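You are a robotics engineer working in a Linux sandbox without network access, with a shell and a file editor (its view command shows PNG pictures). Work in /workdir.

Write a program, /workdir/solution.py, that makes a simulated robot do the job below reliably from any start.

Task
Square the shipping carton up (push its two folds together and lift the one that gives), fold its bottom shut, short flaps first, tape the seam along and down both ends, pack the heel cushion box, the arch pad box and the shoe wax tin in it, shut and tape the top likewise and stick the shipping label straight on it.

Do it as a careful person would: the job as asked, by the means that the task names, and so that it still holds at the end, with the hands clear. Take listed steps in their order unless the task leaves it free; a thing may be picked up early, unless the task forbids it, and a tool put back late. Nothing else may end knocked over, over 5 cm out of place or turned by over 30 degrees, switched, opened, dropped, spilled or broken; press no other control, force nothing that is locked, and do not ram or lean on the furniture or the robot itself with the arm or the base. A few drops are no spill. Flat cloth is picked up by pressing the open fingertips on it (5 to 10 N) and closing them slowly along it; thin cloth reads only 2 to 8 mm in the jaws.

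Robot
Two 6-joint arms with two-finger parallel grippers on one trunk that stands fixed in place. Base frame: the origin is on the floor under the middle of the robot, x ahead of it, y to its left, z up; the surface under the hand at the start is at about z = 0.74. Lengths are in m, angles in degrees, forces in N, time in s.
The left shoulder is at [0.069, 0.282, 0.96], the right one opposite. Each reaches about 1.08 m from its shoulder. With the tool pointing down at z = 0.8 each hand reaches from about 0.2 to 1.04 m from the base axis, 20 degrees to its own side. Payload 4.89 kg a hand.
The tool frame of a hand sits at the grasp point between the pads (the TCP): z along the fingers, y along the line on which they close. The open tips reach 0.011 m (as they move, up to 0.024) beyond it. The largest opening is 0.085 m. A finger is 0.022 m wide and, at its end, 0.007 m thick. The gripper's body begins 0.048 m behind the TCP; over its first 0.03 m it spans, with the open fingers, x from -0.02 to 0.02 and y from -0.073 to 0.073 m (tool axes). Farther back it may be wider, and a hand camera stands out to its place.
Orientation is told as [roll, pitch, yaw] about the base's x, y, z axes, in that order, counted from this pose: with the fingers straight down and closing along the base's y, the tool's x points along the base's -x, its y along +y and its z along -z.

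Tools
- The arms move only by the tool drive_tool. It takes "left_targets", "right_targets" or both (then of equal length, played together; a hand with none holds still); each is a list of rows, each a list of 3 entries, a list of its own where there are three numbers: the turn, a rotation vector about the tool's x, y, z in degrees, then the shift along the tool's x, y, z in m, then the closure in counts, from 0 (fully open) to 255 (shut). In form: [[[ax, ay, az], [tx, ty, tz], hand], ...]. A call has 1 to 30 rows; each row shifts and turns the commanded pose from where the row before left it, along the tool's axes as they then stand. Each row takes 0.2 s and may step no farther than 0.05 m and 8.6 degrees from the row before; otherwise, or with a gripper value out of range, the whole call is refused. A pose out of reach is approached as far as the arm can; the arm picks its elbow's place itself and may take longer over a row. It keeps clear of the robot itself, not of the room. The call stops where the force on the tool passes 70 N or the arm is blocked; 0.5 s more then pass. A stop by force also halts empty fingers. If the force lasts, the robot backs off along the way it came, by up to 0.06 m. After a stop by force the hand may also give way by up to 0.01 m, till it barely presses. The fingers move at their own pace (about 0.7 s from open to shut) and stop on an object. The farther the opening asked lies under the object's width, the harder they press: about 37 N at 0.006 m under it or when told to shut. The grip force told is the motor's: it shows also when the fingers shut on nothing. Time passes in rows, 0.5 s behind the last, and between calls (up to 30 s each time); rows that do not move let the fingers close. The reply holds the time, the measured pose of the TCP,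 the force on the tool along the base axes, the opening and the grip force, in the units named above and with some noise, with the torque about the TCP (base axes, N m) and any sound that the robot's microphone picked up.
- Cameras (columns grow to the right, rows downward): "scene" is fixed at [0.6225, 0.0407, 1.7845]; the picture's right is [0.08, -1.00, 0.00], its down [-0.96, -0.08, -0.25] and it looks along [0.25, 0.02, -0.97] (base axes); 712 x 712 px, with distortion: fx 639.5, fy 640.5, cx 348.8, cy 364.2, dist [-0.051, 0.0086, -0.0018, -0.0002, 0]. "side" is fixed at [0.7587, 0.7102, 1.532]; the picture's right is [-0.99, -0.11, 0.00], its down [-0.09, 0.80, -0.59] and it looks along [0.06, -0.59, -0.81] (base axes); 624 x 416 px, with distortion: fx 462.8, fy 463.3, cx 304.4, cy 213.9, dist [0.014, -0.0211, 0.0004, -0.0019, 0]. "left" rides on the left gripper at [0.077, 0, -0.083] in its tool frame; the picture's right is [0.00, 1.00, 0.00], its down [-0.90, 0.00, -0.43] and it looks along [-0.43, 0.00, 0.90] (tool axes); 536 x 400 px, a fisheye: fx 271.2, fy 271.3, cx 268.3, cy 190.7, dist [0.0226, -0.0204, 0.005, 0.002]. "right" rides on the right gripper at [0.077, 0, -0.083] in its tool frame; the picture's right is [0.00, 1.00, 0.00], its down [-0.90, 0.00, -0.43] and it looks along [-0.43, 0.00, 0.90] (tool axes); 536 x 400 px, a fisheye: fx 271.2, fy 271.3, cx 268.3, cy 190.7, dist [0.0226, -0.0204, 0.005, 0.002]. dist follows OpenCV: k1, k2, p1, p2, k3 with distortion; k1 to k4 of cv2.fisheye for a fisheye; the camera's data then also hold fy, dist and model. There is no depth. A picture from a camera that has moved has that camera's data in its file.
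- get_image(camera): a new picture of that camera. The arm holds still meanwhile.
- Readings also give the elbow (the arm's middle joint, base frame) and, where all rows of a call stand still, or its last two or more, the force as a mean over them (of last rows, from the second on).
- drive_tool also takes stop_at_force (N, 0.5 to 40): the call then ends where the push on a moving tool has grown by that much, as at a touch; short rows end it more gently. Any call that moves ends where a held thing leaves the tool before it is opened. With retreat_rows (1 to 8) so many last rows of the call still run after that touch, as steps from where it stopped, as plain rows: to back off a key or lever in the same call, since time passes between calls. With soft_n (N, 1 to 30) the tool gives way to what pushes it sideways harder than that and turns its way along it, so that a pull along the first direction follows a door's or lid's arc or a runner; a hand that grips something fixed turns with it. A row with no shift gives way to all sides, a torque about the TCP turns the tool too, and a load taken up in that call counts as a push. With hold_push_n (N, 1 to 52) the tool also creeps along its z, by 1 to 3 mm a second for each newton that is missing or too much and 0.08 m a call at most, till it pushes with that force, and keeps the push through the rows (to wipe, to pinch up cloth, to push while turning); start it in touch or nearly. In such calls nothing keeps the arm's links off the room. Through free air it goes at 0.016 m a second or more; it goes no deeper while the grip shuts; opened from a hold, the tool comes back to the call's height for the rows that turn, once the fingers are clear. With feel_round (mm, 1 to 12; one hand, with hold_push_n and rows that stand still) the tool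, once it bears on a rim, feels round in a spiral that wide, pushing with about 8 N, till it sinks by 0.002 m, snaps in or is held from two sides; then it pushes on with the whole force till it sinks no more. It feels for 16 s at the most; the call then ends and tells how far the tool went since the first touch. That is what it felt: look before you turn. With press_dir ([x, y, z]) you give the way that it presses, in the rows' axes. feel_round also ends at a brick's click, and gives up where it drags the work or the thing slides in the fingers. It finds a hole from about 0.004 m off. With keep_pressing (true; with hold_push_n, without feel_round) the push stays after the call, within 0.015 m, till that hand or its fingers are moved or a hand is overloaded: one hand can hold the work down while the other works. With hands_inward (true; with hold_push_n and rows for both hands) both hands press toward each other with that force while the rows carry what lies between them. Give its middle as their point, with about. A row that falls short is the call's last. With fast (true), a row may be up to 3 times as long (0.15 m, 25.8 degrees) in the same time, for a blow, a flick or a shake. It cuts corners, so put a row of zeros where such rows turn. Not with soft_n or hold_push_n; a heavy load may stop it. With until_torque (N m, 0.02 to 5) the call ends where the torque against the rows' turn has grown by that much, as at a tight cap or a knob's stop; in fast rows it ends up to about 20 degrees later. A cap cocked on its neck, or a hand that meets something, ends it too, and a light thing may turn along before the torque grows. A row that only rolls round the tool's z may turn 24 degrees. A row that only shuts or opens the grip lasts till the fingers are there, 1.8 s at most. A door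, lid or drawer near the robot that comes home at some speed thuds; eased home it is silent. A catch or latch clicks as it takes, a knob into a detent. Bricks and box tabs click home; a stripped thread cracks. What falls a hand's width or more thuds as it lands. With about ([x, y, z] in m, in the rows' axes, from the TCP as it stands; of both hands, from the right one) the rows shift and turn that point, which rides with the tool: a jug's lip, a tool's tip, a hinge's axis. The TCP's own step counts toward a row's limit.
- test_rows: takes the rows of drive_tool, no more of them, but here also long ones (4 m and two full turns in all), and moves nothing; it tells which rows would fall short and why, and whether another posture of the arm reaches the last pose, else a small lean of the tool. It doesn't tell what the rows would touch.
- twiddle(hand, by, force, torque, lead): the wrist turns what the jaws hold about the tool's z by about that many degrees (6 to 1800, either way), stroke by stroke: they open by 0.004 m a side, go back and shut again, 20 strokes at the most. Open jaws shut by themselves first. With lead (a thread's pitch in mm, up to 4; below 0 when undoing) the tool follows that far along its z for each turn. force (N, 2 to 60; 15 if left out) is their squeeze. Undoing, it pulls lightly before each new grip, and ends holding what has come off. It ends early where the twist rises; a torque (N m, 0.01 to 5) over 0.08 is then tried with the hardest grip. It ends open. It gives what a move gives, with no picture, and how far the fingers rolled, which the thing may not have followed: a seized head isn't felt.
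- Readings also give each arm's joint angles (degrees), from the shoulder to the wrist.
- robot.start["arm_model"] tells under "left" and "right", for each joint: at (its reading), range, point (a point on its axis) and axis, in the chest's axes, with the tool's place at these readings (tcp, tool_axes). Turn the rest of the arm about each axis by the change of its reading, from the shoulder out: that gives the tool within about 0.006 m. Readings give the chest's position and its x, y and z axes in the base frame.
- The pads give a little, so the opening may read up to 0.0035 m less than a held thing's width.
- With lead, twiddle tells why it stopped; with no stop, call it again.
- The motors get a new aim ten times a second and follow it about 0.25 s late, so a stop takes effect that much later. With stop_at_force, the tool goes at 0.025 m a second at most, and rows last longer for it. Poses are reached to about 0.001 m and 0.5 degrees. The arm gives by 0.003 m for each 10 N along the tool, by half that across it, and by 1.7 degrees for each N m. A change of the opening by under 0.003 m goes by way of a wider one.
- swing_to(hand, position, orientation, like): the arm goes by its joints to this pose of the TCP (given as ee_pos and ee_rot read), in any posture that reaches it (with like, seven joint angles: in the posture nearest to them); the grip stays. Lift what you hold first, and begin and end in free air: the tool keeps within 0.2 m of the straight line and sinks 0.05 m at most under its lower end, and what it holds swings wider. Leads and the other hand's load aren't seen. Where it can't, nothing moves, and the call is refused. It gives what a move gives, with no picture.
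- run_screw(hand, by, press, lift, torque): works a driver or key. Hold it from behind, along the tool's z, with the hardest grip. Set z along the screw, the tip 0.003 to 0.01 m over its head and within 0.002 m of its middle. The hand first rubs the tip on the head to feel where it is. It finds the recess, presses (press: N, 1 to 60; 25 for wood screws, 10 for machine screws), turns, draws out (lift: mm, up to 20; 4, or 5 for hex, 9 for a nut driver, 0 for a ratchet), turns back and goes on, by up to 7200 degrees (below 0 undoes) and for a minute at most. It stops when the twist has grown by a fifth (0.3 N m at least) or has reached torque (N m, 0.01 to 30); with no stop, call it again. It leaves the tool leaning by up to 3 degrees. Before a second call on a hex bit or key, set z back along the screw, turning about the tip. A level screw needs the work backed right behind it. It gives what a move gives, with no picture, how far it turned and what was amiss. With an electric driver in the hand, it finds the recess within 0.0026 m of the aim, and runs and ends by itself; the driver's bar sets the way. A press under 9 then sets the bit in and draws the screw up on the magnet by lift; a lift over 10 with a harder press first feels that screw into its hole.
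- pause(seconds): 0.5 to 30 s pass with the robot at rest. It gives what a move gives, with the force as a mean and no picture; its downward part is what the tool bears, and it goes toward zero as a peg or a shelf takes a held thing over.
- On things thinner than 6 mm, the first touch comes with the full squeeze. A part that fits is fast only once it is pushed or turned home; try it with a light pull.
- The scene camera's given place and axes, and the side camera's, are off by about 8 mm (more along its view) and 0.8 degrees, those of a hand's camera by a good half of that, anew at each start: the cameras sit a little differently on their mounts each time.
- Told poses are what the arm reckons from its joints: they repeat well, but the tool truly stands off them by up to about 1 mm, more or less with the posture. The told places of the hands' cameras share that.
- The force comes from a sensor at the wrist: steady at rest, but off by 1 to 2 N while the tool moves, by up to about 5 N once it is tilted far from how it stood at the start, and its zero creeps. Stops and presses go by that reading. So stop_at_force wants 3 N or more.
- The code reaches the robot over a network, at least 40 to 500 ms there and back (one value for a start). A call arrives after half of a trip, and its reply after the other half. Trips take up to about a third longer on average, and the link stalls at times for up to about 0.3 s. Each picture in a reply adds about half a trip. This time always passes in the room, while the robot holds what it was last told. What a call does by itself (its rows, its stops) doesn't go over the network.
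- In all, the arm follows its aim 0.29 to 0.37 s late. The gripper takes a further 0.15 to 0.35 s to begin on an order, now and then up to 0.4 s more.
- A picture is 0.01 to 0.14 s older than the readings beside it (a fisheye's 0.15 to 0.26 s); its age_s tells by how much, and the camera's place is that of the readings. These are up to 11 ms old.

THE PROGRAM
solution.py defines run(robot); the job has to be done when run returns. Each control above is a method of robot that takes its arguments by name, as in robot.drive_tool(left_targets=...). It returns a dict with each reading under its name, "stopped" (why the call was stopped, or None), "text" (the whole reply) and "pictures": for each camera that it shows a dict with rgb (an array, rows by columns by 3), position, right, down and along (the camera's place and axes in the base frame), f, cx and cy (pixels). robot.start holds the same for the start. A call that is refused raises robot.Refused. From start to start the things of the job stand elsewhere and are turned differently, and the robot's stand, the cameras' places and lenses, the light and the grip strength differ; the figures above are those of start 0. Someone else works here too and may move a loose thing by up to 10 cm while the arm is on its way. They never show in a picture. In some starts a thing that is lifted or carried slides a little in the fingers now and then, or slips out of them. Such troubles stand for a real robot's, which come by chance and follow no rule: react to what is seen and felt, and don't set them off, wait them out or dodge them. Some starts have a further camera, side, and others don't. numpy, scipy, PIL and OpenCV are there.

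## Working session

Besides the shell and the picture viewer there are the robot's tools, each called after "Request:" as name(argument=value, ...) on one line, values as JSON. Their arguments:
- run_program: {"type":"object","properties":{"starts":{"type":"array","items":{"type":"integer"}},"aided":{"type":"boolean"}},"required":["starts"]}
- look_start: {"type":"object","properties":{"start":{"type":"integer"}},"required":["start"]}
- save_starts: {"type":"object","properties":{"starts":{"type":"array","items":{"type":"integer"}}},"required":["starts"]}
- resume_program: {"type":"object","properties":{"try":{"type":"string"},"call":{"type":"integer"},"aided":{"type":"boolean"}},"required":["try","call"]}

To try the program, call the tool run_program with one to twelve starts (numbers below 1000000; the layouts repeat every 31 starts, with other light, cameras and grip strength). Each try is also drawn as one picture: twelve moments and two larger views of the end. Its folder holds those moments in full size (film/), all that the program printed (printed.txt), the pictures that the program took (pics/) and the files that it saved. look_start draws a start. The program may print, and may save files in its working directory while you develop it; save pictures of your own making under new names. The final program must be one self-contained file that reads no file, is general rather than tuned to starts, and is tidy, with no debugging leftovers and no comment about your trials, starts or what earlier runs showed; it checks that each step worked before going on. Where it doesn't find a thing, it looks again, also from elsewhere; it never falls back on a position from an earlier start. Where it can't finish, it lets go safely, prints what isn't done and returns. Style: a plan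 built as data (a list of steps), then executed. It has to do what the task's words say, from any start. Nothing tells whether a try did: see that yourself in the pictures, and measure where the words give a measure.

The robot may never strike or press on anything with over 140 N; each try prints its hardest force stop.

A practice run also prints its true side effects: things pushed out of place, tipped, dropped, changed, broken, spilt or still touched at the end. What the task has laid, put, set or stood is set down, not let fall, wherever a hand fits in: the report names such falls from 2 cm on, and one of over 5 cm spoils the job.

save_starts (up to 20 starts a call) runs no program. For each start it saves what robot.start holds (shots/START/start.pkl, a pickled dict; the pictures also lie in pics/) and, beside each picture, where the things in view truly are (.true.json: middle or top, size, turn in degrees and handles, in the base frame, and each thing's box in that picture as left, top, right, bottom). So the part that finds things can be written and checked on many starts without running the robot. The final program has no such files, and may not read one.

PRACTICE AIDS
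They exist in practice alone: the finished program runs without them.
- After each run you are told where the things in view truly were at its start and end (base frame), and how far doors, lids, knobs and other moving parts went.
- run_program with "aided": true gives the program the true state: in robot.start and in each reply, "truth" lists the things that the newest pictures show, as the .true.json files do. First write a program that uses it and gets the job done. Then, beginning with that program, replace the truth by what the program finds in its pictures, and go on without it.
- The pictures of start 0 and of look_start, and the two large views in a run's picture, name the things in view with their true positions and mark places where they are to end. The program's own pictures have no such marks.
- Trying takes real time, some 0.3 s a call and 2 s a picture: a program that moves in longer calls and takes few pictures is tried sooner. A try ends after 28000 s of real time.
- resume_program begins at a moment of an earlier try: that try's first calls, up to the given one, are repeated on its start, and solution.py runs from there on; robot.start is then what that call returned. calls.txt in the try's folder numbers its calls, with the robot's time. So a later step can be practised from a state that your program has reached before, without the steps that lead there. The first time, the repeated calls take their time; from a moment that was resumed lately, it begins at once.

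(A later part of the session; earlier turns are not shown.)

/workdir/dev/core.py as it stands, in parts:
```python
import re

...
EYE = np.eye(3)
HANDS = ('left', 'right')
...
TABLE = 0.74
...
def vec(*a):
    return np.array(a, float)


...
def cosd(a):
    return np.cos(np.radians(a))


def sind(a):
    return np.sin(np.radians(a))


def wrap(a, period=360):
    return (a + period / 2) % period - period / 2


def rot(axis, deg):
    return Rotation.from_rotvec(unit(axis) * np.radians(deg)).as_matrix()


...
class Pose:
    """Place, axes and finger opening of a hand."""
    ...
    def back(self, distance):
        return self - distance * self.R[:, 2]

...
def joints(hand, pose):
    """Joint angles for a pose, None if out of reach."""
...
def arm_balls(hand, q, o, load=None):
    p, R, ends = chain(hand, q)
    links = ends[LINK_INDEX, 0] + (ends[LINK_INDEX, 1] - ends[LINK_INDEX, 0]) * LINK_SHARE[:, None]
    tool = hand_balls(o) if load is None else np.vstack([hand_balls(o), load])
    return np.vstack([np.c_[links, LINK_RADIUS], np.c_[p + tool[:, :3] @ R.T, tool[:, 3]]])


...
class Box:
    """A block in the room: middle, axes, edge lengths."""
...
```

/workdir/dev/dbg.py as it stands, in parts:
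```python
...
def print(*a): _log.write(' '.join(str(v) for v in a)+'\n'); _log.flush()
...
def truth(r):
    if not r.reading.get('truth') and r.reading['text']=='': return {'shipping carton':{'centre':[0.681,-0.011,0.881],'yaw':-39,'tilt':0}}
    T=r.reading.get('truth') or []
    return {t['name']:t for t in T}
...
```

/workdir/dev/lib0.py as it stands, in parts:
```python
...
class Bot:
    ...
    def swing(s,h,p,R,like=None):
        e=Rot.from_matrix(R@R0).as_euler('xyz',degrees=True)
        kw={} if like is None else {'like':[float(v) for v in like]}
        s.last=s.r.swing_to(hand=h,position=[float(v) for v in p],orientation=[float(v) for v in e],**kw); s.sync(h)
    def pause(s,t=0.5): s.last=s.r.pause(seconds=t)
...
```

```bash
cd /workdir; cat > dev/sight.py <<'E'


# ------------------------------------------------------------------ shapes

BOARD, LENGTH, WIDTH, FLAP = 0.0035, 0.22, 0.18, 0.09
SHORT_HINGE, LONG_HINGE = 0.047, 0.051
HALF_LENGTH, HALF_WIDTH, HALF_HEIGHT = LENGTH / 2 + BOARD, WIDTH / 2 + BOARD, LONG_HINGE + BOARD / 2
LABEL_LENGTH, LABEL_WIDTH, FEEDER_TOP = 0.138, 0.092, 0.815
ROLL, HANDLE = vec(-0.101, 0.058, 0), vec(-0.221, 0.035, 0)
SQUARE = np.array([[[-1, -1, z], [1, -1, z], [1, 1, z], [-1, 1, z]] for z in (-1, 1)]) / 2
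ROUND = np.array([[[cosd(a), sind(a), z] for a in range(0, 360, 12)] for z in (-1, 1)]) / 2

Part = namedtuple('Part', 'corners colour outlined', defaults=(None, True))


def block(centre, size, R=EYE, form=SQUARE):
    return centre + (form * size) @ R.T


def yawed(deg):
    c, s = cosd(deg), sind(deg)
    return np.array([[c, -s, 0], [s, c, 0], [0, 0, 1]])


def placed(parts, origin, R):
    return [part._replace(corners=origin + part.corners @ R.T) for part in parts]


def carton_parts(shear, bottom, top):
    """Walls and flaps round the carton's middle: x toward its top, y along it, z from front to back."""
    slant = vec(0, -cosd(shear), sind(shear))
    parts = []
    for sign in (-1, 1):
        for is_long, along, out, middle in ((0, slant, np.cross(slant, X), Y * LENGTH / 2), (1, Y, Z, slant * WIDTH / 2)):
            length, hinge = (LENGTH, LONG_HINGE) if is_long else (WIDTH, SHORT_HINGE)
            out, middle = sign * out, sign * (middle + out * BOARD / 2)
            parts.append(Part(block(middle, (2 * hinge, length, BOARD), np.column_stack([X, along, out])), 'card'))
            for end, angles in ((-X, bottom), (X, top)):
                c, s = cosd(angles[is_long]), sind(angles[is_long])
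                axes = np.column_stack([end * c - out * s, along, out * c + end * s])
                centre = middle + end * hinge + axes[:, 0] * FLAP / 2
                parts.append(Part(block(centre, (FLAP, length - 0.008, BOARD), axes), 'card'))
    return parts


def gun_parts():
    """The tape gun round its roller: x toward its nose, y toward its blade."""
    return [Part(block(ROLL, (0.074, 0.074, 0.054), form=ROUND), 'red'),
            Part(block(HANDLE, (0.138, 0.022, 0.032)), 'red'),
            Part(block(ROLL, (0.104, 0.104, 0.048), form=ROUND), None, False),
            Part(block(vec(-0.02, 0.01, 0), (0.064, 0.044, 0.058)), None, False)]


class Thing:
    """Something on the bench: place is x, y, yaw and whatever else its shape depends on."""
    symmetry, grain, spread = 180, 0.008, (0.05, 0.05, 30)

    def __init__(self, name, place):
        self.name, self.place = name, np.array(place, float)

    def foot(self):
        return vec(self.place[0], self.place[1], TABLE)

    def axes(self):
        return yawed(self.place[2])

    def parts(self, place=None):
        place = self.place if place is None else place
        return placed(self.shape(*place[3:]), vec(place[0], place[1], TABLE), yawed(place[2]))

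    def box(self):
        corners = np.vstack([part.corners.reshape(-1, 3) for part in self.shape(*self.place[3:])])
        low, high = corners.min(0), corners.max(0)
        return Box(self.foot() + self.axes() @ (low + high) / 2, self.axes(), high - low)


class Carton(Thing):
    """Its place goes on with the angle between its walls and the angles of the upper short and long flaps."""
    grain, spread = 0.012, (0.05, 0.05, 30, 0, 0, 0)
    tipped, bottom_shut = 0, False

    def shape(self, shear, short, long):
        bottom = (short, long) if self.tipped == 90 else (90 * self.bottom_shut,) * 2
        top = (short, long) if self.tipped == 270 else (0, 0)
        return placed(carton_parts(shear, bottom, top), Z * self.height(shear), rot(Y, self.tipped))

    def height(self, shear=None):
        """How high its middle is over the bench."""
        lying = BOARD + WIDTH / 2 * sind(self.place[3] if shear is None else shear)
        return {90: LONG_HINGE + FLAP, 270: HALF_HEIGHT}.get(self.tipped, lying)

    def middle(self):
        return self.foot() + Z * self.height()


class Article(Thing):
    """One of the goods; its place goes on with the height at which it stands."""
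    spread = (0.05, 0.05, 30, 0.004)

    def __init__(self, name, size, colour, form=SQUARE):
        super().__init__(name, (0, 0, 0, 0.009))
        self.size, self.colour, self.form = np.array(size), colour, form
        if form is ROUND:
            self.symmetry, self.spread = 1, (0.05, 0.05, 0, 0.004)

    def shape(self, lift):
        return [Part(block(Z * (lift + self.size[2] / 2), self.size, form=self.form), self.colour)]


class Gun(Thing):
    symmetry = 360

    def shape(self):
        return placed(gun_parts(), Z * 0.029, EYE)


class Feeder(Thing):
    """The label feeder, placed by its label."""

    def shape(self):
        top = FEEDER_TOP - TABLE
        return [Part(block(Z * top, (LABEL_LENGTH, LABEL_WIDTH, 0.0004)), 'white'),
                Part(block(vec(0.014, 0, top / 2 - 0.0005), (0.118, 0.12, top - 0.001)), None, False)]


# ------------------------------------------------------------------ vision

COLOURS = {'card': (1, 0.5, 0, -0.12, 0.3), 'red': (1, -0.4, 0, 0.1, 0.5), 'yellow': (-0.3, 1, 0, 0.45, 0.85),
           'blue': (-0.3, -1, 0, -0.1, 0.25), 'white': (0, -1, 1, -0.35, 0.3), 'tape': (0, 1, 0, 0.5, 0.8)}
MAT_TONE = vec(-0.3, 0.25, 0)
CAMERA_SLACK = {'scene': (0.008, 0.8), 'left': (0.005, 0.5), 'right': (0.005, 0.5)}


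def ramp(value, low, high):
    return np.clip((value - low) / (high - low), 0, 1)


def faces(corners):
    """Outward normals of a prism's sides, floor and lid, and a point of each."""
    low, high = corners
    edges = np.roll(low, -1, 0) - low
    lid = np.cross(edges[0], edges[1])
    normals, points = np.vstack([np.cross(edges, high[0] - low[0]), lid, lid]), np.vstack([low, low[0], high[0]])
    return normals * np.sign(((points - corners.mean((0, 1))) * normals).sum(1))[:, None], points


def ray_depths(eye, rays, corners):
    """How far each ray goes before it meets a prism."""
    normals, points = faces(corners)
    closing = rays @ normals.T
    depth = ((points - eye) * normals).sum(1) / np.where(closing == 0, 1e-30, closing)
    enter, leave = np.where(closing < 0, depth, 0).max(1), np.where(closing < 0, np.inf, depth).min(1)
    return np.where(enter < leave, enter, np.inf)


def all_corners(parts):
    return np.vstack([part.corners.reshape(-1, 3) for part in parts])


class View:
    """A picture, its camera, and a mask of where the arms leave it free."""

    def __init__(self, name, picture, arms, fixes, mats):
        self.name, self.fixes, self.maps = name, fixes, {}
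        self.told = np.array(picture['position']), np.array([picture[k] for k in ('right', 'down', 'along')])
        self.focus, self.centre = vec(picture['f'], picture.get('fy', picture['f'])), vec(picture['cx'], picture['cy'])
        self.fisheye = picture.get('model') == 'fisheye'
        self.dist = np.r_[picture.get('dist', []), np.zeros(5)]
        logs = np.log(cv2.GaussianBlur(np.asarray(picture['rgb'], np.float32), (0, 0), 0.8) + 4)
        self.tone = logs @ np.array([[1, 0, 0], [-1, 1, 1], [0, -1, 0]], np.float32)
        self.free = self.mask(arms)
        if name not in mats:
            mats[name] = self.mat_tone()
        self.tone += (MAT_TONE - mats[name]).astype(np.float32)

    def pose(self, fix=None):
        fix = self.fixes[self.name] if fix is None else fix
        position, axes = self.told
        return position + fix[:3] @ axes, Rotation.from_rotvec(fix[3:], degrees=True).as_matrix() @ axes

    def project(self, points, fix=None):
        position, axes = self.pose(fix)
        x, y, z = np.moveaxis((points - position) @ axes.T, -1, 0)
        k = self.dist
        if self.fisheye:
            r = np.hypot(x, y) + 1e-12
            a = np.arctan2(r, z)
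            b = np.minimum(a * a, 1.8)
            scale = a * (1 + b * (k[0] + b * (k[1] + b * (k[2] + b * k[3])))) / r
            flat = x * scale, y * scale
        else:
            x, y = x / np.maximum(z, 1e-3), y / np.maximum(z, 1e-3)
            b = np.minimum(x * x + y * y, 1)
            scale = 1 + b * (k[0] + b * (k[1] + b * k[4]))
            flat = x * scale + 2 * k[2] * x * y + k[3] * (b + 2 * x * x), y * scale + k[2] * (b + 2 * y * y) + 2 * k[3] * x * y
        return np.stack(flat, -1) * self.focus + self.centre

    def mask(self, arms):
        free = np.zeros(self.tone.shape[:2], np.uint8)
        cv2.circle(free, tuple(self.centre.astype(int)), int(self.focus[0] * (1.03 if self.fisheye else 2)), 1, -1)
        free[:3], free[-3:], free[:, :3], free[:, -3:] = 0, 0, 0, 0
        eye, axes = self.pose()
        rays = arms[:, :3] - eye
        distance = np.linalg.norm(rays, axis=1)
        ahead = (rays @ axes[2] > 0.3 * distance) & (distance > arms[:, 3] + 0.015)
        rays, radius = rays[ahead] / distance[ahead, None], ((arms[:, 3] + 0.004) / distance + 0.008)[ahead]
        across = np.cross(rays, axes[0])
        rims = rays[:, None] + 2 * radius[:, None, None] * (ROUND[0, ::3, :2] @ np.stack([across, np.cross(rays, across)], 1))
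        for rim in self.project(eye + rims):
            cv2.fillConvexPoly(free, rim.clip(-5000, 5000).astype(np.int32), 0)
        return free.astype(np.float32)

    def mat_tone(self):
        """The colour of the green bench mat, which serves as the white balance."""
        grid = np.stack(np.meshgrid(np.arange(0.62, 1.0, 0.01), np.arange(-0.55, 0.6, 0.01), TABLE), -1).reshape(-1, 1, 3)
        pixels = self.project(grid)
        tones = self.read(self.tone, pixels)[self.read(self.free, pixels) > 0.5]
        tones = tones[(tones[:, 1] > np.median(tones[:, 1]) - 0.25) & (tones[:, 2] > np.median(tones[:, 2]) - 0.8)]
        return np.median(tones[tones[:, 0] < np.percentile(tones[:, 0], 40)], axis=0)

    @staticmethod
    def read(image, pixels):
        return cv2.remap(image, pixels.astype(np.float32), None, cv2.INTER_LINEAR)

    def share(self, colour):
        """For each pixel, from 0 to 1, how much it shows of a colour."""
        if colour not in self.maps:
            *weights, low, high = COLOURS[colour]
            lit = ramp(self.tone.max(2) * 0 + self.tone[..., 2] + np.maximum(self.tone[..., 0], 0)
                       + np.maximum(-self.tone[..., 1], 0), -1.3, -0.9)
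            self.maps[colour] = (ramp(self.tone @ np.array(weights), low, high) * lit).astype(np.float32)
        return self.maps[colour]

    def outline(self, parts, others=(), spacing=0.008):
        """Points where a shape stands out against its background, as shares between two of its corners."""
        eye, rows, first = self.pose()[0], [], 0
        for index, part in enumerate(parts):
            n = part.corners.shape[1]
            if part.outlined:
                normals, points = faces(part.corners)
                front, flat = ((eye - points) * normals).sum(1) > 0, part.corners.reshape(-1, 3)
                for i in range(n):
                    j = (i + 1) % n
                    for a, b, face in ((i, j, n), (n + i, n + j, n + 1), (j, n + j, j)):
                        count = int(np.linalg.norm(flat[a] - flat[b]) / spacing + 0.6) if front[i] != front[face] else 0
                        rows += [(first + a, first + b, (c + 0.5) / count, index) for c in range(count)]
            first += 2 * n
        marks = Marks(self, np.array(rows).reshape(-1, 4), parts)
        colours = np.array([str(part.colour) for part in parts])
        keep = np.ones(len(rows), bool)
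        for offset in (0.5, 3):
            rays = marks.points + marks.outward * (offset * marks.pixel)[:, None] - eye
            for part in parts:
                depth = ray_depths(eye, rays, part.corners)
                keep &= (depth == np.inf) | ((depth > 0.97) & (colours[marks.part] != str(part.colour)))
            for part in others:
                keep &= ray_depths(eye, rays, part.corners) > 0.97
        return Marks(self, marks.rows[keep], parts)


class Marks:
    """Outline points of a shape in one view, and where the picture shows an edge near each."""

    def __init__(self, view, rows, parts):
        self.view, self.rows, self.part = view, rows, rows[:, 3].astype(int)
        self.colours = np.array([str(part.colour) for part in parts])[self.part]
        corners = all_corners(parts)
        self.points = self.at(corners)
        rays = self.points - view.pose()[0]
        self.pixel = np.linalg.norm(rays, axis=1) / view.focus[0]
        self.along = corners[rows[:, 1].astype(int)] - self.points
        outward = np.cross(self.along, rays)
        middles = np.array([part.corners.mean((0, 1)) for part in parts])[self.part]
        side = np.sign(((self.points - middles) * outward).sum(1))
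        self.outward = outward * (side / np.linalg.norm(outward, axis=1))[:, None]

    def at(self, corners):
        a, b = corners[self.rows[:, 0].astype(int)], corners[self.rows[:, 1].astype(int)]
        return a + (b - a) * self.rows[:, 2:3]

    def read(self, pixels):
        values = np.zeros(pixels.shape[:2], np.float32)
        for colour in set(self.colours):
            values[self.colours == colour] = self.view.read(self.view.share(colour), pixels[self.colours == colour])
        return values

    def measure(self, reach):
        """Looks for the edge within reach of each point."""
        view, count = self.view, len(self.rows)
        start = view.project(self.points)
        tangent = view.project(self.points + 0.01 * self.along) - start
        tangent /= np.linalg.norm(tangent, axis=1)[:, None] + 1e-12
        self.normal = tangent[:, ::-1] * (1, -1)
        self.normal *= np.sign(((view.project(self.points + 0.001 * self.outward) - start) * self.normal).sum(1))[:, None]
        steps = np.clip(reach / self.pixel, 3, 40)[:, None] * np.linspace(-2, 2, 49)
        pixels = start[:, None] + steps[..., None] * self.normal[:, None]
        profile = sum(self.read(pixels + shift * tangent[:, None]) for shift in (-1.5, 0, 1.5)) / 3
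        sums = np.cumsum(profile, axis=1)
        middle = np.arange(12, 37)
        narrow, wide = ((2 * sums[:, middle] - sums[:, middle - w] - sums[:, middle + w] - profile[:, middle]
                         + profile[:, middle - w]) / w for w in (4, 11))
        best = np.argmax(np.minimum(narrow * 1.5, wide) * (1 - 0.3 * np.linspace(-1, 1, 25) ** 2) + 0.3 * narrow, axis=1)
        index = np.arange(count)
        near = (best + 12)[:, None] + np.arange(-9, 9)
        drop = np.maximum(profile[index[:, None], near] - profile[index[:, None], near + 1], 0) ** 1.5
        drop *= np.hanning(20)[1:-1]
        offset = ((steps[index[:, None], near] + steps[index[:, None], near + 1]) / 2 * drop).sum(1) / (drop.sum(1) + 1e-9)
        self.edge = start + offset[:, None] * self.normal
        self.seen = view.read(view.free, pixels[:, 16:33:8]).min(1) > 0.5
        self.found = self.seen & (wide[index, best] > 0.25)
        return self

    def errors(self, corners, fix=None):
        """Distances in pixels between the shape's outline and the edges found."""
        return ((self.view.project(self.at(corners), fix) - self.edge) * self.normal).sum(1)[self.found]


Fit = namedtuple('Fit', 'place share grip')


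def measured_marks(views, parts, others, reach):
    marks = [view.outline(parts, others) for view in views]
    return [m.measure(reach) for m in marks if len(m.rows)]


def refine(thing, place, views, others=(), reaches=(0.016, 0.008, 0.004)):
    """Fits a thing's outline to the pictures; tells how much of it agrees and how firmly that fixes the place."""
    spread = np.array(thing.spread, float)
    loose = np.flatnonzero(spread)
    start, offsets = np.array(place, float), np.zeros(len(loose))

    def moved(offsets):
        result = start.copy()
        result[loose] += offsets * spread[loose]
        return result

    for reach in reaches:
        marks = measured_marks(views, thing.parts(moved(offsets)), others, reach)
        if sum(m.found.sum() for m in marks) < 8:
            return Fit(start, 0, 0)

        def errors(offsets):
            corners = all_corners(thing.parts(moved(offsets)))
            return np.concatenate([m.errors(corners) for m in marks] + [offsets * reach * 400])

        result = least_squares(errors, offsets, loss='soft_l1', f_scale=reach * 100, max_nfev=8, x_scale='jac')
        offsets = result.x
    place = moved(offsets)
    corners = all_corners(thing.parts(place))
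    good = [np.abs(m.errors(corners)) < np.maximum(1.3, 0.0025 / m.pixel[m.found]) for m in marks]
    normals = np.vstack([m.outward[m.found][g] for m, g in zip(marks, good)])[:, :2]
    return Fit(place, len(normals) / sum(m.seen.sum() for m in marks), np.linalg.eigvalsh(normals.T @ normals)[0])


def search(thing, views, centre, extent, yaws, count=3):
    """The few places in a region at which the pictures look most like the thing."""
    xs, ys = (np.arange(c - e, c + e + 1e-6, thing.grain) for c, e in zip(centre, extent))
    shifts = np.stack(np.meshgrid(xs - centre[0], ys - centre[1], 0.0, indexing='ij'), -1).reshape(-1, 3)
    scores = np.zeros((len(yaws), len(shifts)))
    for score, yaw in zip(scores, yaws):
        parts = thing.parts(np.r_[centre[:2], yaw, thing.place[3:]])
        for view in views:
            marks = view.outline(parts)
            if len(marks.rows):
                marks = Marks(view, marks.rows[::len(marks.rows) // 28 + 1], parts)
                inner, outer = (view.project((marks.points + side * thing.grain * marks.outward)[:, None] + shifts)
                                for side in (-0.8, 0.8))
                score += ((marks.read(inner) - marks.read(outer)) * view.read(view.free, outer)).mean(0)
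    places = []
    for _ in range(count):
        i, j = np.unravel_index(scores.argmax(), scores.shape)
        places.append(np.r_[centre[:2] + shifts[j, :2], yaws[i], thing.place[3:]])
        scores[:, np.linalg.norm(shifts - shifts[j], axis=1) < 3 * thing.grain] = -1
    return places


def calibrate(carton, views, fixes):
    """Finds how the cameras truly sit, from several views of the flat carton."""
    names = sorted({view.name for view in views})
    scale = np.array([np.repeat(CAMERA_SLACK[name], 3) for name in names])
    state = np.r_[carton.place[:3], (np.array([fixes[name] for name in names]) / scale).ravel()]
    for reach in (0.02, 0.008, 0.004, 0.003):
        marks = measured_marks(views, carton.parts(), (), reach)

        def errors(state):
            corners = all_corners(carton.parts(np.r_[state[:3], carton.place[3:]]))
            trial = dict(zip(names, state[3:].reshape(-1, 6) * scale))
            return np.concatenate([m.errors(corners, trial[m.view.name]) for m in marks] + [state[3:] * 0.6])

        state = least_squares(errors, state, loss='soft_l1', f_scale=reach * 150, max_nfev=8, x_scale='jac').x
        carton.place[:3] = state[:3]
        fixes.update(zip(names, state[3:].reshape(-1, 6) * scale))
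E
sed -i 's/^import re$/import re\nfrom collections import namedtuple/' dev/core.py
cat > tools/vt.py <<'E'
import pickle,sys,time,glob,json
exec(open('/workdir/dev/core.py').read()); exec(open('/workdir/dev/sight.py').read())
np.set_printoptions(precision=1,suppress=True,linewidth=200)
TR=pickle.load(open('/workdir/tools/truth.pkl','rb'))
def draw(view,rgb,parts,others=(),reach=0.004,scale=2,crop=True):
    im=cv2.resize(rgb,None,fx=scale,fy=scale,interpolation=cv2.INTER_CUBIC).astype(np.float32)
    im*=0.6+0.4*cv2.resize(view.free,im.shape[1::-1])[...,None]; im=im.clip(0,255).astype(np.uint8)
    for m in measured_marks([view],parts,others,reach):
        for p,e,f,s in zip(view.project(m.points),m.edge,m.found,m.seen):
            P=lambda q:(int((q[0]+.5)*scale*16-8),int((q[1]+.5)*scale*16-8))
            if abs(p).max()>3000: continue
            cv2.circle(im,P(p),20,(255,255,255) if f else (255,0,0) if s else (0,0,255),-1,cv2.LINE_AA,4)
            if f: cv2.circle(im,P(e),14,(255,0,255),-1,cv2.LINE_AA,4)
    return im
def montage(ims,cols,name='a',size=None):
    h=max(i.shape[0] for i in ims); w=max(i.shape[1] for i in ims)
    ims=[np.pad(i,((0,h-i.shape[0]),(0,w-i.shape[1]),(0,0))) for i in ims]
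    while len(ims)%cols: ims.append(ims[0]*0)
    cv2.imwrite(f'/workdir/v/{name}.png',np.vstack([np.hstack(ims[i:i+cols]) for i in range(0,len(ims),cols)])[...,::-1])
def around(view,im,P,half,scale=2):
    u=(view.project(P)*scale).astype(int); im=np.pad(im,((half*3,half*3),(half*3,half*3),(0,0))); u=np.clip(u,-half,np.array(im.shape[1::-1])-5*half)+half*3
    return im[u[1]-half:u[1]+half,u[0]-half:u[0]+half]
def load027(s):
    V=pickle.load(open(f'/workdir/runs/027_start{s}/views.pkl','rb')); fixes={n:np.zeros(6) for n in CAMERA_SLACK}; mats={}; views=[]; T=dict(TR[s])
    for c,p,aim,t,rd in V:
        arms=np.vstack([arm_balls(h,joints(h,Pose(*aim[h])),aim[h][2]) for h in HANDS]); v=View(c,p,arms,fixes,mats); v.rgb=p['rgb']; views.append(v); T.update(t)
    return views,fixes,mats,T
S27=[0,3,8,9,13,16,17,22,23,26,28,29]
def true_flat(T):
    t=T['shipping carton inside']; y=t['yaw']+90; Q=yawed(y)
    c=np.array(t['top'])+Q@vec(0.045,-0.09,0)
    return vec(c[0],c[1],y)
E
cat > /tmp/t1.py <<'E'
exec(open('/workdir/tools/vt.py').read())
for s in S27:
    t0=time.time(); views,fixes,mats,T=load027(s); t1=time.time()
    C=Carton('carton',(0.8,0,0,2,0,0))
    pl=search(C,views[:3],vec(0.8,0.03),(0.15,0.25),np.arange(-60,61,6),1); t2=time.time()
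    f=refine(C,pl[0],views[:3]); C.place=f.place; t3=time.time(); tr=true_flat(T); e0=(C.place[:3]-tr)*(1e3,1e3,1)
    calibrate(C,views,fixes); t4=time.time(); f=refine(C,C.place,views,reaches=(0.004,))
    ms=measured_marks(views,C.parts(),(),0.003); co=all_corners(C.parts())
    print(s,e0,(C.place[:3]-tr)*(1e3,1e3,1),'%.2f %.0f'%f[1:],'mean',np.array([np.median(m.errors(co)) for m in ms]),'mad',np.array([np.median(np.abs(m.errors(co))) for m in ms]),np.diff([t0,t1,t2,t3,t4]))
    print('     ',*[fixes[n]*(1e3,1e3,1e3,1,1,1) for n in fixes])
    if s==3: montage([draw(v,v.rgb,C.parts(),scale=1.5)[:600,:804] for v in views[1:5]],2)
E
python3 /tmp/t1.py
```

```text
0 [ 0.4 -2.9 -0.5] [-2.8  0.5 -0.4] 0.95 434 mean [ 0.  -0.3 -0.4 -0.2  0.   0.2  0. ] mad [0.2 0.5 0.4 0.3 0.2 0.5 0.2] [0.  0.5 0.1 0.5]
      [21.7  9.1  6.8 -0.1  1.4  0.4] [-0.6  4.1  3.9 -0.2 -0.3 -0.4] [ 3.1 -3.8 17.2  0.1 -0.4  0. ]
3 [-4.9  9.7 -0.3] [-0.5 -1.2 -0.2] 0.99 476 mean [ 0.  -0.2 -0.2 -0.   0.   0.1  0.1] mad [0.2 0.3 0.3 0.3 0.3 0.2 0.3] [0.  0.5 0.1 0.5]
      [10.4  8.2 17.7  0.4 -0.  -0.2] [-4.6  5.1 -1.6 -0.3  0.1  0.3] [ 2.8 -2.4 12.5  0.4 -0.6 -0.3]
8 [ 9.8 -3.7 -0.6] [-1.3 -0.  -0.3] 0.99 453 mean [ 0.  -0.2 -0.4 -0.1  0.1  0.  -0.1] mad [0.2 0.2 0.4 0.2 0.3 0.2 0.2] [0.  0.5 0.1 0.5]
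      [8.1 5.  2.8 0.3 0.9 0.4] [-6.1 -2.3  6.  -0.1  0.   0.2] [ 1.7 -4.1  1.1 -0.2 -0.3  0. ]
9 [-3.1 -0.1 -0.4] [-2.9  0.9 -0.2] 0.99 383 mean [ 0.  -0.1 -0.2 -0.   0.1  0.   0. ] mad [0.2 0.2 0.3 0.3 0.2 0.2 0.2] [0.  0.5 0.1 0.5]
      [20.2  3.  14.  -0.7  0.5  0.3] [-3.8  0.2  1.4  0.1 -0.2  0. ] [-0.5 -4.   1.3  0.1 -0.2 -0.3]
13 [6.5 3.5 0.5] [0.5 0.3 0.4] 0.99 440 mean [ 0.  -0.2 -0.2  0.   0.   0.   0. ] mad [0.2 0.3 0.3 0.3 0.2 0.1 0.2] [0.  0.5 0.1 0.5]
      [13.6  0.6 30.9  0.6  0.5 -0.6] [-3.9  4.1  8.4 -0.6  0.5 -0.4] [-2.3 -3.3  6.1  0.2 -0.5  0.5]
16 [-6.5 -2.1 -0.4] [-1.5 -1.4 -0.3] 0.97 432 mean [ 0.  -0.4 -0.2 -0.   0.2  0.   0. ] mad [0.2 0.5 0.2 0.3 0.3 0.3 0.3] [0.  0.5 0.1 0.5]
      [-6.1  8.8  9.2 -0.2  1.1 -0.7] [ 4.3  6.8  7.  -0.3  0.4 -0.4] [-2.3 -3.3  8.   0.7 -0.3  0.1]
17 [-6.7 -2.1  0.1] [-1.5 -1.   0.1] 0.98 422 mean [ 0.  -0.2 -0.2 -0.2  0.1  0.1  0. ] mad [0.2 0.3 0.3 0.2 0.2 0.3 0.2] [0.  0.5 0.1 0.5]
      [ 9.1  6.6 30.9 -0.2  0.5 -0.2] [-3.9  1.3 11.2  0.2 -0.4  0.1] [-1.5 -1.5  1.9  0.6 -0.  -0.2]
22 [ 5.9 10.3 -0.1] [0.5 0.5 0.6] 0.98 457 mean [ 0.  -0.3 -0.3  0.   0.   0.  -0.1] mad [0.2 0.4 0.3 0.3 0.2 0.3 0.2] [0.  0.5 0.1 0.5]
      [13.8 -5.  11.1 -0.  -0.2  0.5] [-2.3 -1.1  2.3 -0.5 -0.   0.8] [ 2.9  1.2  3.3 -0.3 -0.3 -0.4]
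23 [-4.1 -3.8  0.1] [-0.1  1.   0.3] 0.96 417 mean [ 0.  -0.2 -0.4  0.   0.   0.1  0. ] mad [0.2 0.2 0.4 0.3 0.2 0.3 0.3] [0.  0.5 0.1 0.5]
      [ 1.8 18.1 17.4 -0.9 -0.4  0.3] [ 3.8  2.6 14.1 -0.7 -0.4 -0.3] [ 3.4 -0.1  8.4 -0.4 -0.4  0.1]
26 [ 0.5 -3.7 -0.2] [-1.5 -0.   0.2] 0.98 470 mean [ 0.  -0.2 -0.5  0.   0.   0.   0. ] mad [0.2 0.2 0.5 0.4 0.2 0.2 0.1] [0.  0.5 0.1 0.5]
      [-26.2 -17.6  22.2   0.3  -2.   -0.3] [ 0.7 -3.   6.3 -0.1 -0.4 -0.1] [-3.8  0.4  1.3 -0.  -0.4  0.5]
28 [-3.1 -4.7  0.2] [-1.9 -0.8  0.1] 0.97 431 mean [ 0.  -0.2 -0.2  0.   0.   0.  -0.1] mad [0.2 0.3 0.2 0.2 0.2 0.2 0.2] [0.  0.5 0.1 0.5]
      [ 1.4 -0.3 32.8 -1.1 -0.5  0.2] [-1.8  2.8 19.8 -0.3  0.2 -0. ] [ 6.8 -0.9  7.9 -0.3 -0.2 -0.2]
29 [-1.3  8.  -0.2] [-1.5  1.3 -0.3] 0.98 470 mean [ 0.1 -0.3 -0.3  0.   0.   0.1  0. ] mad [0.3 0.4 0.4 0.3 0.2 0.3 0.3] [0.  0.5 0.1 0.5]
      [ 8.2 -4.4 14.4 -0.4  0.3  0.3] [-2.1 -2.  -5.1  0.2  0.1 -0.2] [-1.1  3.3  9.9 -0.3 -0.4 -0. ]
```

View /workdir/v/a.png

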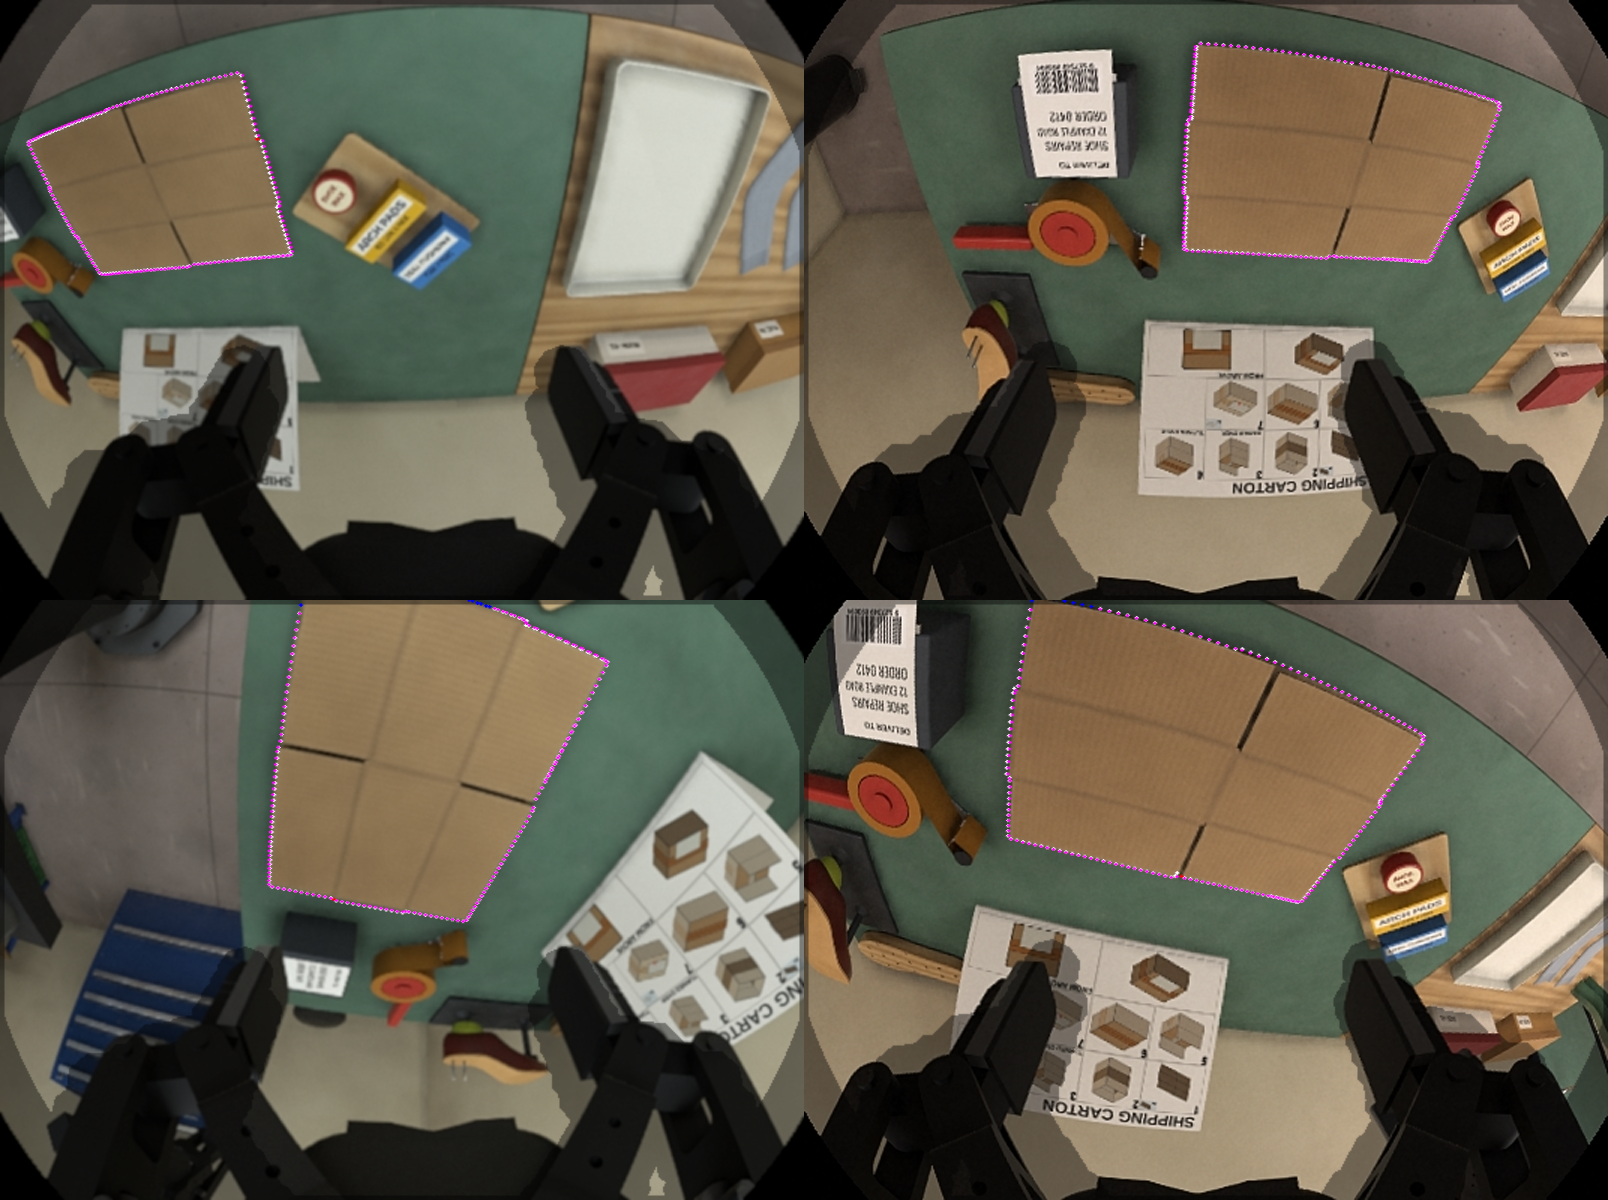

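```bash
cd /workdir; cat > /tmp/t2.py <<'E'
exec(open('/workdir/tools/vt.py').read())
np.set_printoptions(precision=2)
# joint fit: per start carton+fixes+bloat(px per camera); per edge-class offsets in mm shared
rows=[];data=[]
for s in S27:
    views,fixes,mats,T=load027(s); C=Carton('carton',np.r_[true_flat(T),2,0,0]); calibrate(C,views,fixes)
    ms=measured_marks(views,C.parts(),(),0.004); names=['left','right','scene']; scale=np.array([np.repeat(CAMERA_SLACK[n],3) for n in names])
    st=np.r_[C.place[:3],(np.array([fixes[n] for n in names])/scale).ravel()]
    def err(st):
        co=all_corners(C.parts(np.r_[st[:3],C.place[3:]])); tr=dict(zip(names,st[3:].reshape(-1,6)*scale))
        return np.concatenate([m.errors(co,tr[m.view.name]) for m in ms])
    e=err(st); J=np.array([(err(st+d*1e-5)-e)/1e-5 for d in np.eye(21)]).T
    L=np.vstack([(m.points[m.found]-C.foot())@C.axes() for m in ms]); O=np.vstack([m.outward[m.found]@C.axes() for m in ms]); px=np.concatenate([m.pixel[m.found] for m in ms]); cam=np.concatenate([[names.index(m.view.name)]*m.found.sum() for m in ms])
    isx=np.abs(O[:,0])>np.abs(O[:,1]); wall=np.abs(L[:,0])<0.05
    cls=np.where(isx,np.where(O[:,0]>0,0,1),np.where(O[:,1]>0,2,4)+wall); low=L[:,2]<0.002
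    G=np.c_[np.eye(6)[cls],low]*(0.001/px)[:,None]; B=np.eye(3)[cam]
    data.append((e,J,G,B,st,true_flat(T)))
n=len(data); A=[];b=[]
for i,(e,J,G,B,st,tr) in enumerate(data):
    w=(np.abs(e)<1.2)*1.; M=np.zeros((len(e),7+24*n)); M[:,:7]=G; M[:,7+24*i:7+24*i+21]=J; M[:,7+24*i+21:7+24*i+24]=B; A.append(M*w[:,None]); b.append(-e*w)
    P=np.zeros((20,7+24*n)); P[:18,7+24*i+3:7+24*i+21]=np.eye(18)*1.5; P[18:,7+24*i:7+24*i+2]=np.eye(2)*300; A.append(P); b.append(np.r_[-st[3:]*1.5,(tr[:2]-st[:2])*300])
x=np.linalg.lstsq(np.vstack(A),np.concatenate(b),rcond=None)[0]
print('+x -x +y flap,wall -y flap,wall, low',x[:7])
for i,(e,J,G,B,st,tr) in enumerate(data):
    y=x[7+24*i:7+24*i+24]; print(S27[i],(st[:3]+y[:3]-tr)*(1e3,1e3,1),'bloat',y[21:],'along',(st[3:]+y[3:21])[2::6]*(5,5,8))
E
python3 /tmp/t2.py
```

```text
+x -x +y flap,wall -y flap,wall, low [ 1.57  0.09  1.15  0.55  1.91  1.67 -0.98]
0 [-1.7   0.51 -0.36] bloat [0.58 0.64 0.45] along [-0.41 12.76 -2.95]
3 [-0.03 -0.57 -0.13] bloat [0.4  0.66 0.54] along [-5.64  7.36  4.37]
8 [-0.64  0.78 -0.16] bloat [0.54 0.53 0.25] along [ 1.49 -3.32 -6.42]
9 [-2.65  1.71 -0.11] bloat [0.25 0.64 0.6 ] along [-1.86 -3.87  0.11]
13 [0.93 0.86 0.4 ] bloat [0.43 0.57 1.27] along [ 4.29  1.1  14.21]
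16 [-1.87 -1.35 -0.22] bloat [0.53 0.13 0.17] along [1.91 5.02 0.98]
17 [-0.99 -0.23  0.16] bloat [0.44 0.56 1.35] along [ 7.04 -2.89 12.57]
22 [0.86 1.36 0.58] bloat [0.41 0.29 0.73] along [-1.88 -0.72 -2.5 ]
23 [0.47 1.27 0.35] bloat [0.67 0.76 0.12] along [9.14 2.74 8.7 ]
26 [-1.31  0.33  0.25] bloat [0.07 0.66 0.6 ] along [ 3.86 -3.91  9.91]
28 [-1.2   0.41  0.2 ] bloat [0.51 0.35 1.4 ] along [15.47  4.22 12.73]
29 [-0.44  1.3  -0.18] bloat [0.36 0.54 0.45] along [-9.07  5.21  4.49]
```

```bash
cd /workdir; python3 - <<'E'
s=open('dev/sight.py').read()
s=s.replace("self.edge = start + offset[:, None] * self.normal","self.edge = start + (offset[:, None] - EDGE_BLUR) * self.normal")
s=s.replace("MAT_TONE = vec(-0.3, 0.25, 0)","MAT_TONE, EDGE_BLUR = vec(-0.3, 0.25, 0), 0.55")
s=s.replace("(2 * hinge, length, BOARD)","(2 * hinge, length + 0.002, BOARD)").replace("(FLAP, length - 0.008, BOARD)","(FLAP, length - 0.005, BOARD)")
s=s.replace("self.tone.max(2) * 0 + ","")
open('dev/sight.py','w').write(s)
E
cat >> tools/vt.py <<'E'
def goods(): return [Article('heel cushion box',(0.11,0.052,0.036),'blue'),Article('arch pad box',(0.12,0.046,0.03),'yellow'),Article('shoe wax tin',(0.056,0.056,0.025),'red',ROUND)]
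def true_place(th,T):
    t=T.get(th.name)
    if not t: return None
    c=np.array(t['centre']); y=t['yaw']
    if isinstance(th,Gun): c=c-yawed(y)@vec(-0.1425,0.0515,0)
    if isinstance(th,Feeder): y+=90
    return vec(c[0],c[1],y)
def perr(th,T):
    p=true_place(th,T)
    if p is None: return np.full(3,np.nan)
    d=th.place[:3]-p; d[2]=wrap(d[2],th.symmetry); return d*(1e3,1e3,1)
E
cat > /tmp/t3.py <<'E'
exec(open('/workdir/tools/vt.py').read())
ims=[]
for s in S27:
    views,fixes,mats,T=load027(s); C=Carton('carton',np.r_[true_flat(T),2,0,0]); calibrate(C,views,fixes); o=[s,(C.place[:3]-true_flat(T))*(1e3,1e3,1)]
    things=[Gun('red tape gun',(0,0,0)),Feeder('shipping label',(0,0,0))]+goods(); t0=time.time()
    for th in things:
        right=isinstance(th,(Gun,Feeder)); vs=[v for v in views[:3] if v.name!=('left' if right else 'right')]
        yaws=np.arange(50,131,8) if isinstance(th,Gun) else np.arange(-60,61,10) if right else np.arange(0,th.symmetry,12)
        pls=search(th,vs,vec(0.82,-0.3 if right else 0.38),(0.2,0.26),yaws)
        fs=[refine(th,p,views) for p in pls]; f=max(fs,key=lambda f:f.share); th.place=f.place
        o+=['|',perr(th,T),' '.join('%.2f'%g.share for g in fs)]
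        if s in(3,23,28): v=vs[1]; ims.append(around(v,draw(v,v.rgb,th.parts(),scale=3),th.box().c,170,3))
    print(*o,'%.1f'%(time.time()-t0))
montage(ims,5)
E
python3 /tmp/t3.py
```

```text
0 [-1.  -0.3 -0.4] | [-13.3   2.4   3. ] 0.45 0.45 0.45 | [1.2 0.1 0.8] 0.99 0.99 0.99 | [ 2.1  3.  -0.2] 0.62 0.62 0.21 | [ 1.5  1.3 -0.2] 0.80 0.80 0.80 | [1.6 1.  0. ] 0.34 0.13 0.07 1.6
3 [ 0.5 -1.1 -0.2] | [-13.3   0.2   2.9] 0.50 0.50 0.50 | [ 0.2 -0.7  0.1] 0.95 0.95 0.42 | [2.8 0.4 0.2] 0.67 0.27 0.24 | [ 2.5 -0.5  0. ] 0.89 0.81 0.43 | [ 2.9 -1.1  0. ] 0.47 0.07 0.11 1.7
8 [ 0.4  0.4 -0.3] | [-12.9   2.6   3.1] 0.47 0.47 0.35 | [0.2 0.5 0.2] 0.98 0.52 0.37 | [ 3.2  2.7 -1.5] 0.72 0.73 0.72 | [ 2.5  3.  -1.2] 0.78 0.78 0.79 | [0.9 2.5 0. ] 0.38 0.16 0.10 1.6
9 [-1.7  1.  -0.2] | [-15.3   3.2   3.3] 0.49 0.49 0.49 | [-0.6  1.8  0.3] 1.00 0.17 1.00 | [-1.2  2.8  1. ] 0.78 0.78 0.77 | [-0.6  1.7  0.1] 0.86 0.87 0.32 | [0.8 2.5 0. ] 0.43 0.08 0.12 1.5
13 [1.7 0.3 0.3] | [-10.5   2.6   2.8] 0.47 0.46 0.46 | [1.8 0.3 0.1] 0.99 0.40 0.99 | [ 2.4  0.6 -0.3] 0.67 0.67 0.68 | [ 2.5  1.3 -0.3] 0.82 0.82 0.82 | [2.6 0.5 0. ] 0.46 0.08 0.05 1.5
16 [-0.6 -1.4 -0.3] | [-12.3  -0.    3.1] 0.49 0.49 0.48 | [ 1.  -0.6 -0.1] 0.97 0.38 0.97 | [0.9 1.2 0.1] 0.78 0.25 0.52 | [ 1.5 -0.1  0.3] 0.46 0.42 0.18 | [-0.6 -1.4  0. ] 0.32 0.15 0.31 1.6
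17 [-0.3 -0.8  0. ] | [-15.5   2.    3.8] 0.55 0.56 0.53 | [ 0.8  0.4 -0.2] 0.99 0.14 0.99 | [-0.5  0.6  1.9] 0.71 0.27 0.33 | [-0.  -0.3  0.7] 0.82 0.51 0.29 | [1.2 0.5 0. ] 0.44 0.14 0.11 1.5
22 [1.5 0.8 0.6] | [-13.9   2.5   4.1] 0.49 0.49 0.49 | [1.9 1.3 0.1] 0.98 0.47 0.98 | [-0.8  1.2  1.2] 0.83 0.83 0.83 | [-2.4 -0.3  1.3] 0.67 0.67 0.67 | [-0.4  2.9  0. ] 0.34 0.19 0.18 1.5
23 [1.1 0.6 0.3] | [nan nan nan] 0.46 0.45 0.45 | [ 1.4  1.  -0.1] 0.99 0.99 0.99 | [ 0.7  2.  -2.4] 0.67 0.47 0.66 | [ 10.7   3.5 -11.1] 0.31 0.31 0.18 | [2.8 2.9 0. ] 0.29 0.15 0.15 1.6
26 [-0.5 -0.   0.1] | [-11.7   1.3   2.4] 0.52 0.52 0.52 | [-0.8 -0.3 -0. ] 0.99 0.42 0.99 | [0.1 0.6 0.6] 0.60 0.59 0.60 | [ 0.3 -0.9  0.1] 0.81 0.80 0.81 | [1.  0.7 0. ] 0.43 0.10 0.12 1.5
28 [ 0.1 -0.3  0.1] | [-14.3   0.2   3.8] 0.50 0.50 0.50 | [-0.1 -0.4 -0.3] 0.98 0.48 0.98 | [1.2 3.7 1.1] 0.72 0.35 0.23 | [-0.5  1.1  0.7] 0.60 0.33 0.24 | [2.2 1.4 0. ] 0.39 0.17 0.11 1.7
29 [-0.1 -0.1 -0.3] | [nan nan nan] 0.43 0.43 0.43 | [1.6 0.2 0.6] 0.98 0.98 0.98 | [2.3 0.7 0. ] 0.91 0.91 0.91 | [1.5 0.6 0.5] 0.78 0.77 0.78 | [2.6 1.4 0. ] 0.42 0.12 0.04 1.5
```

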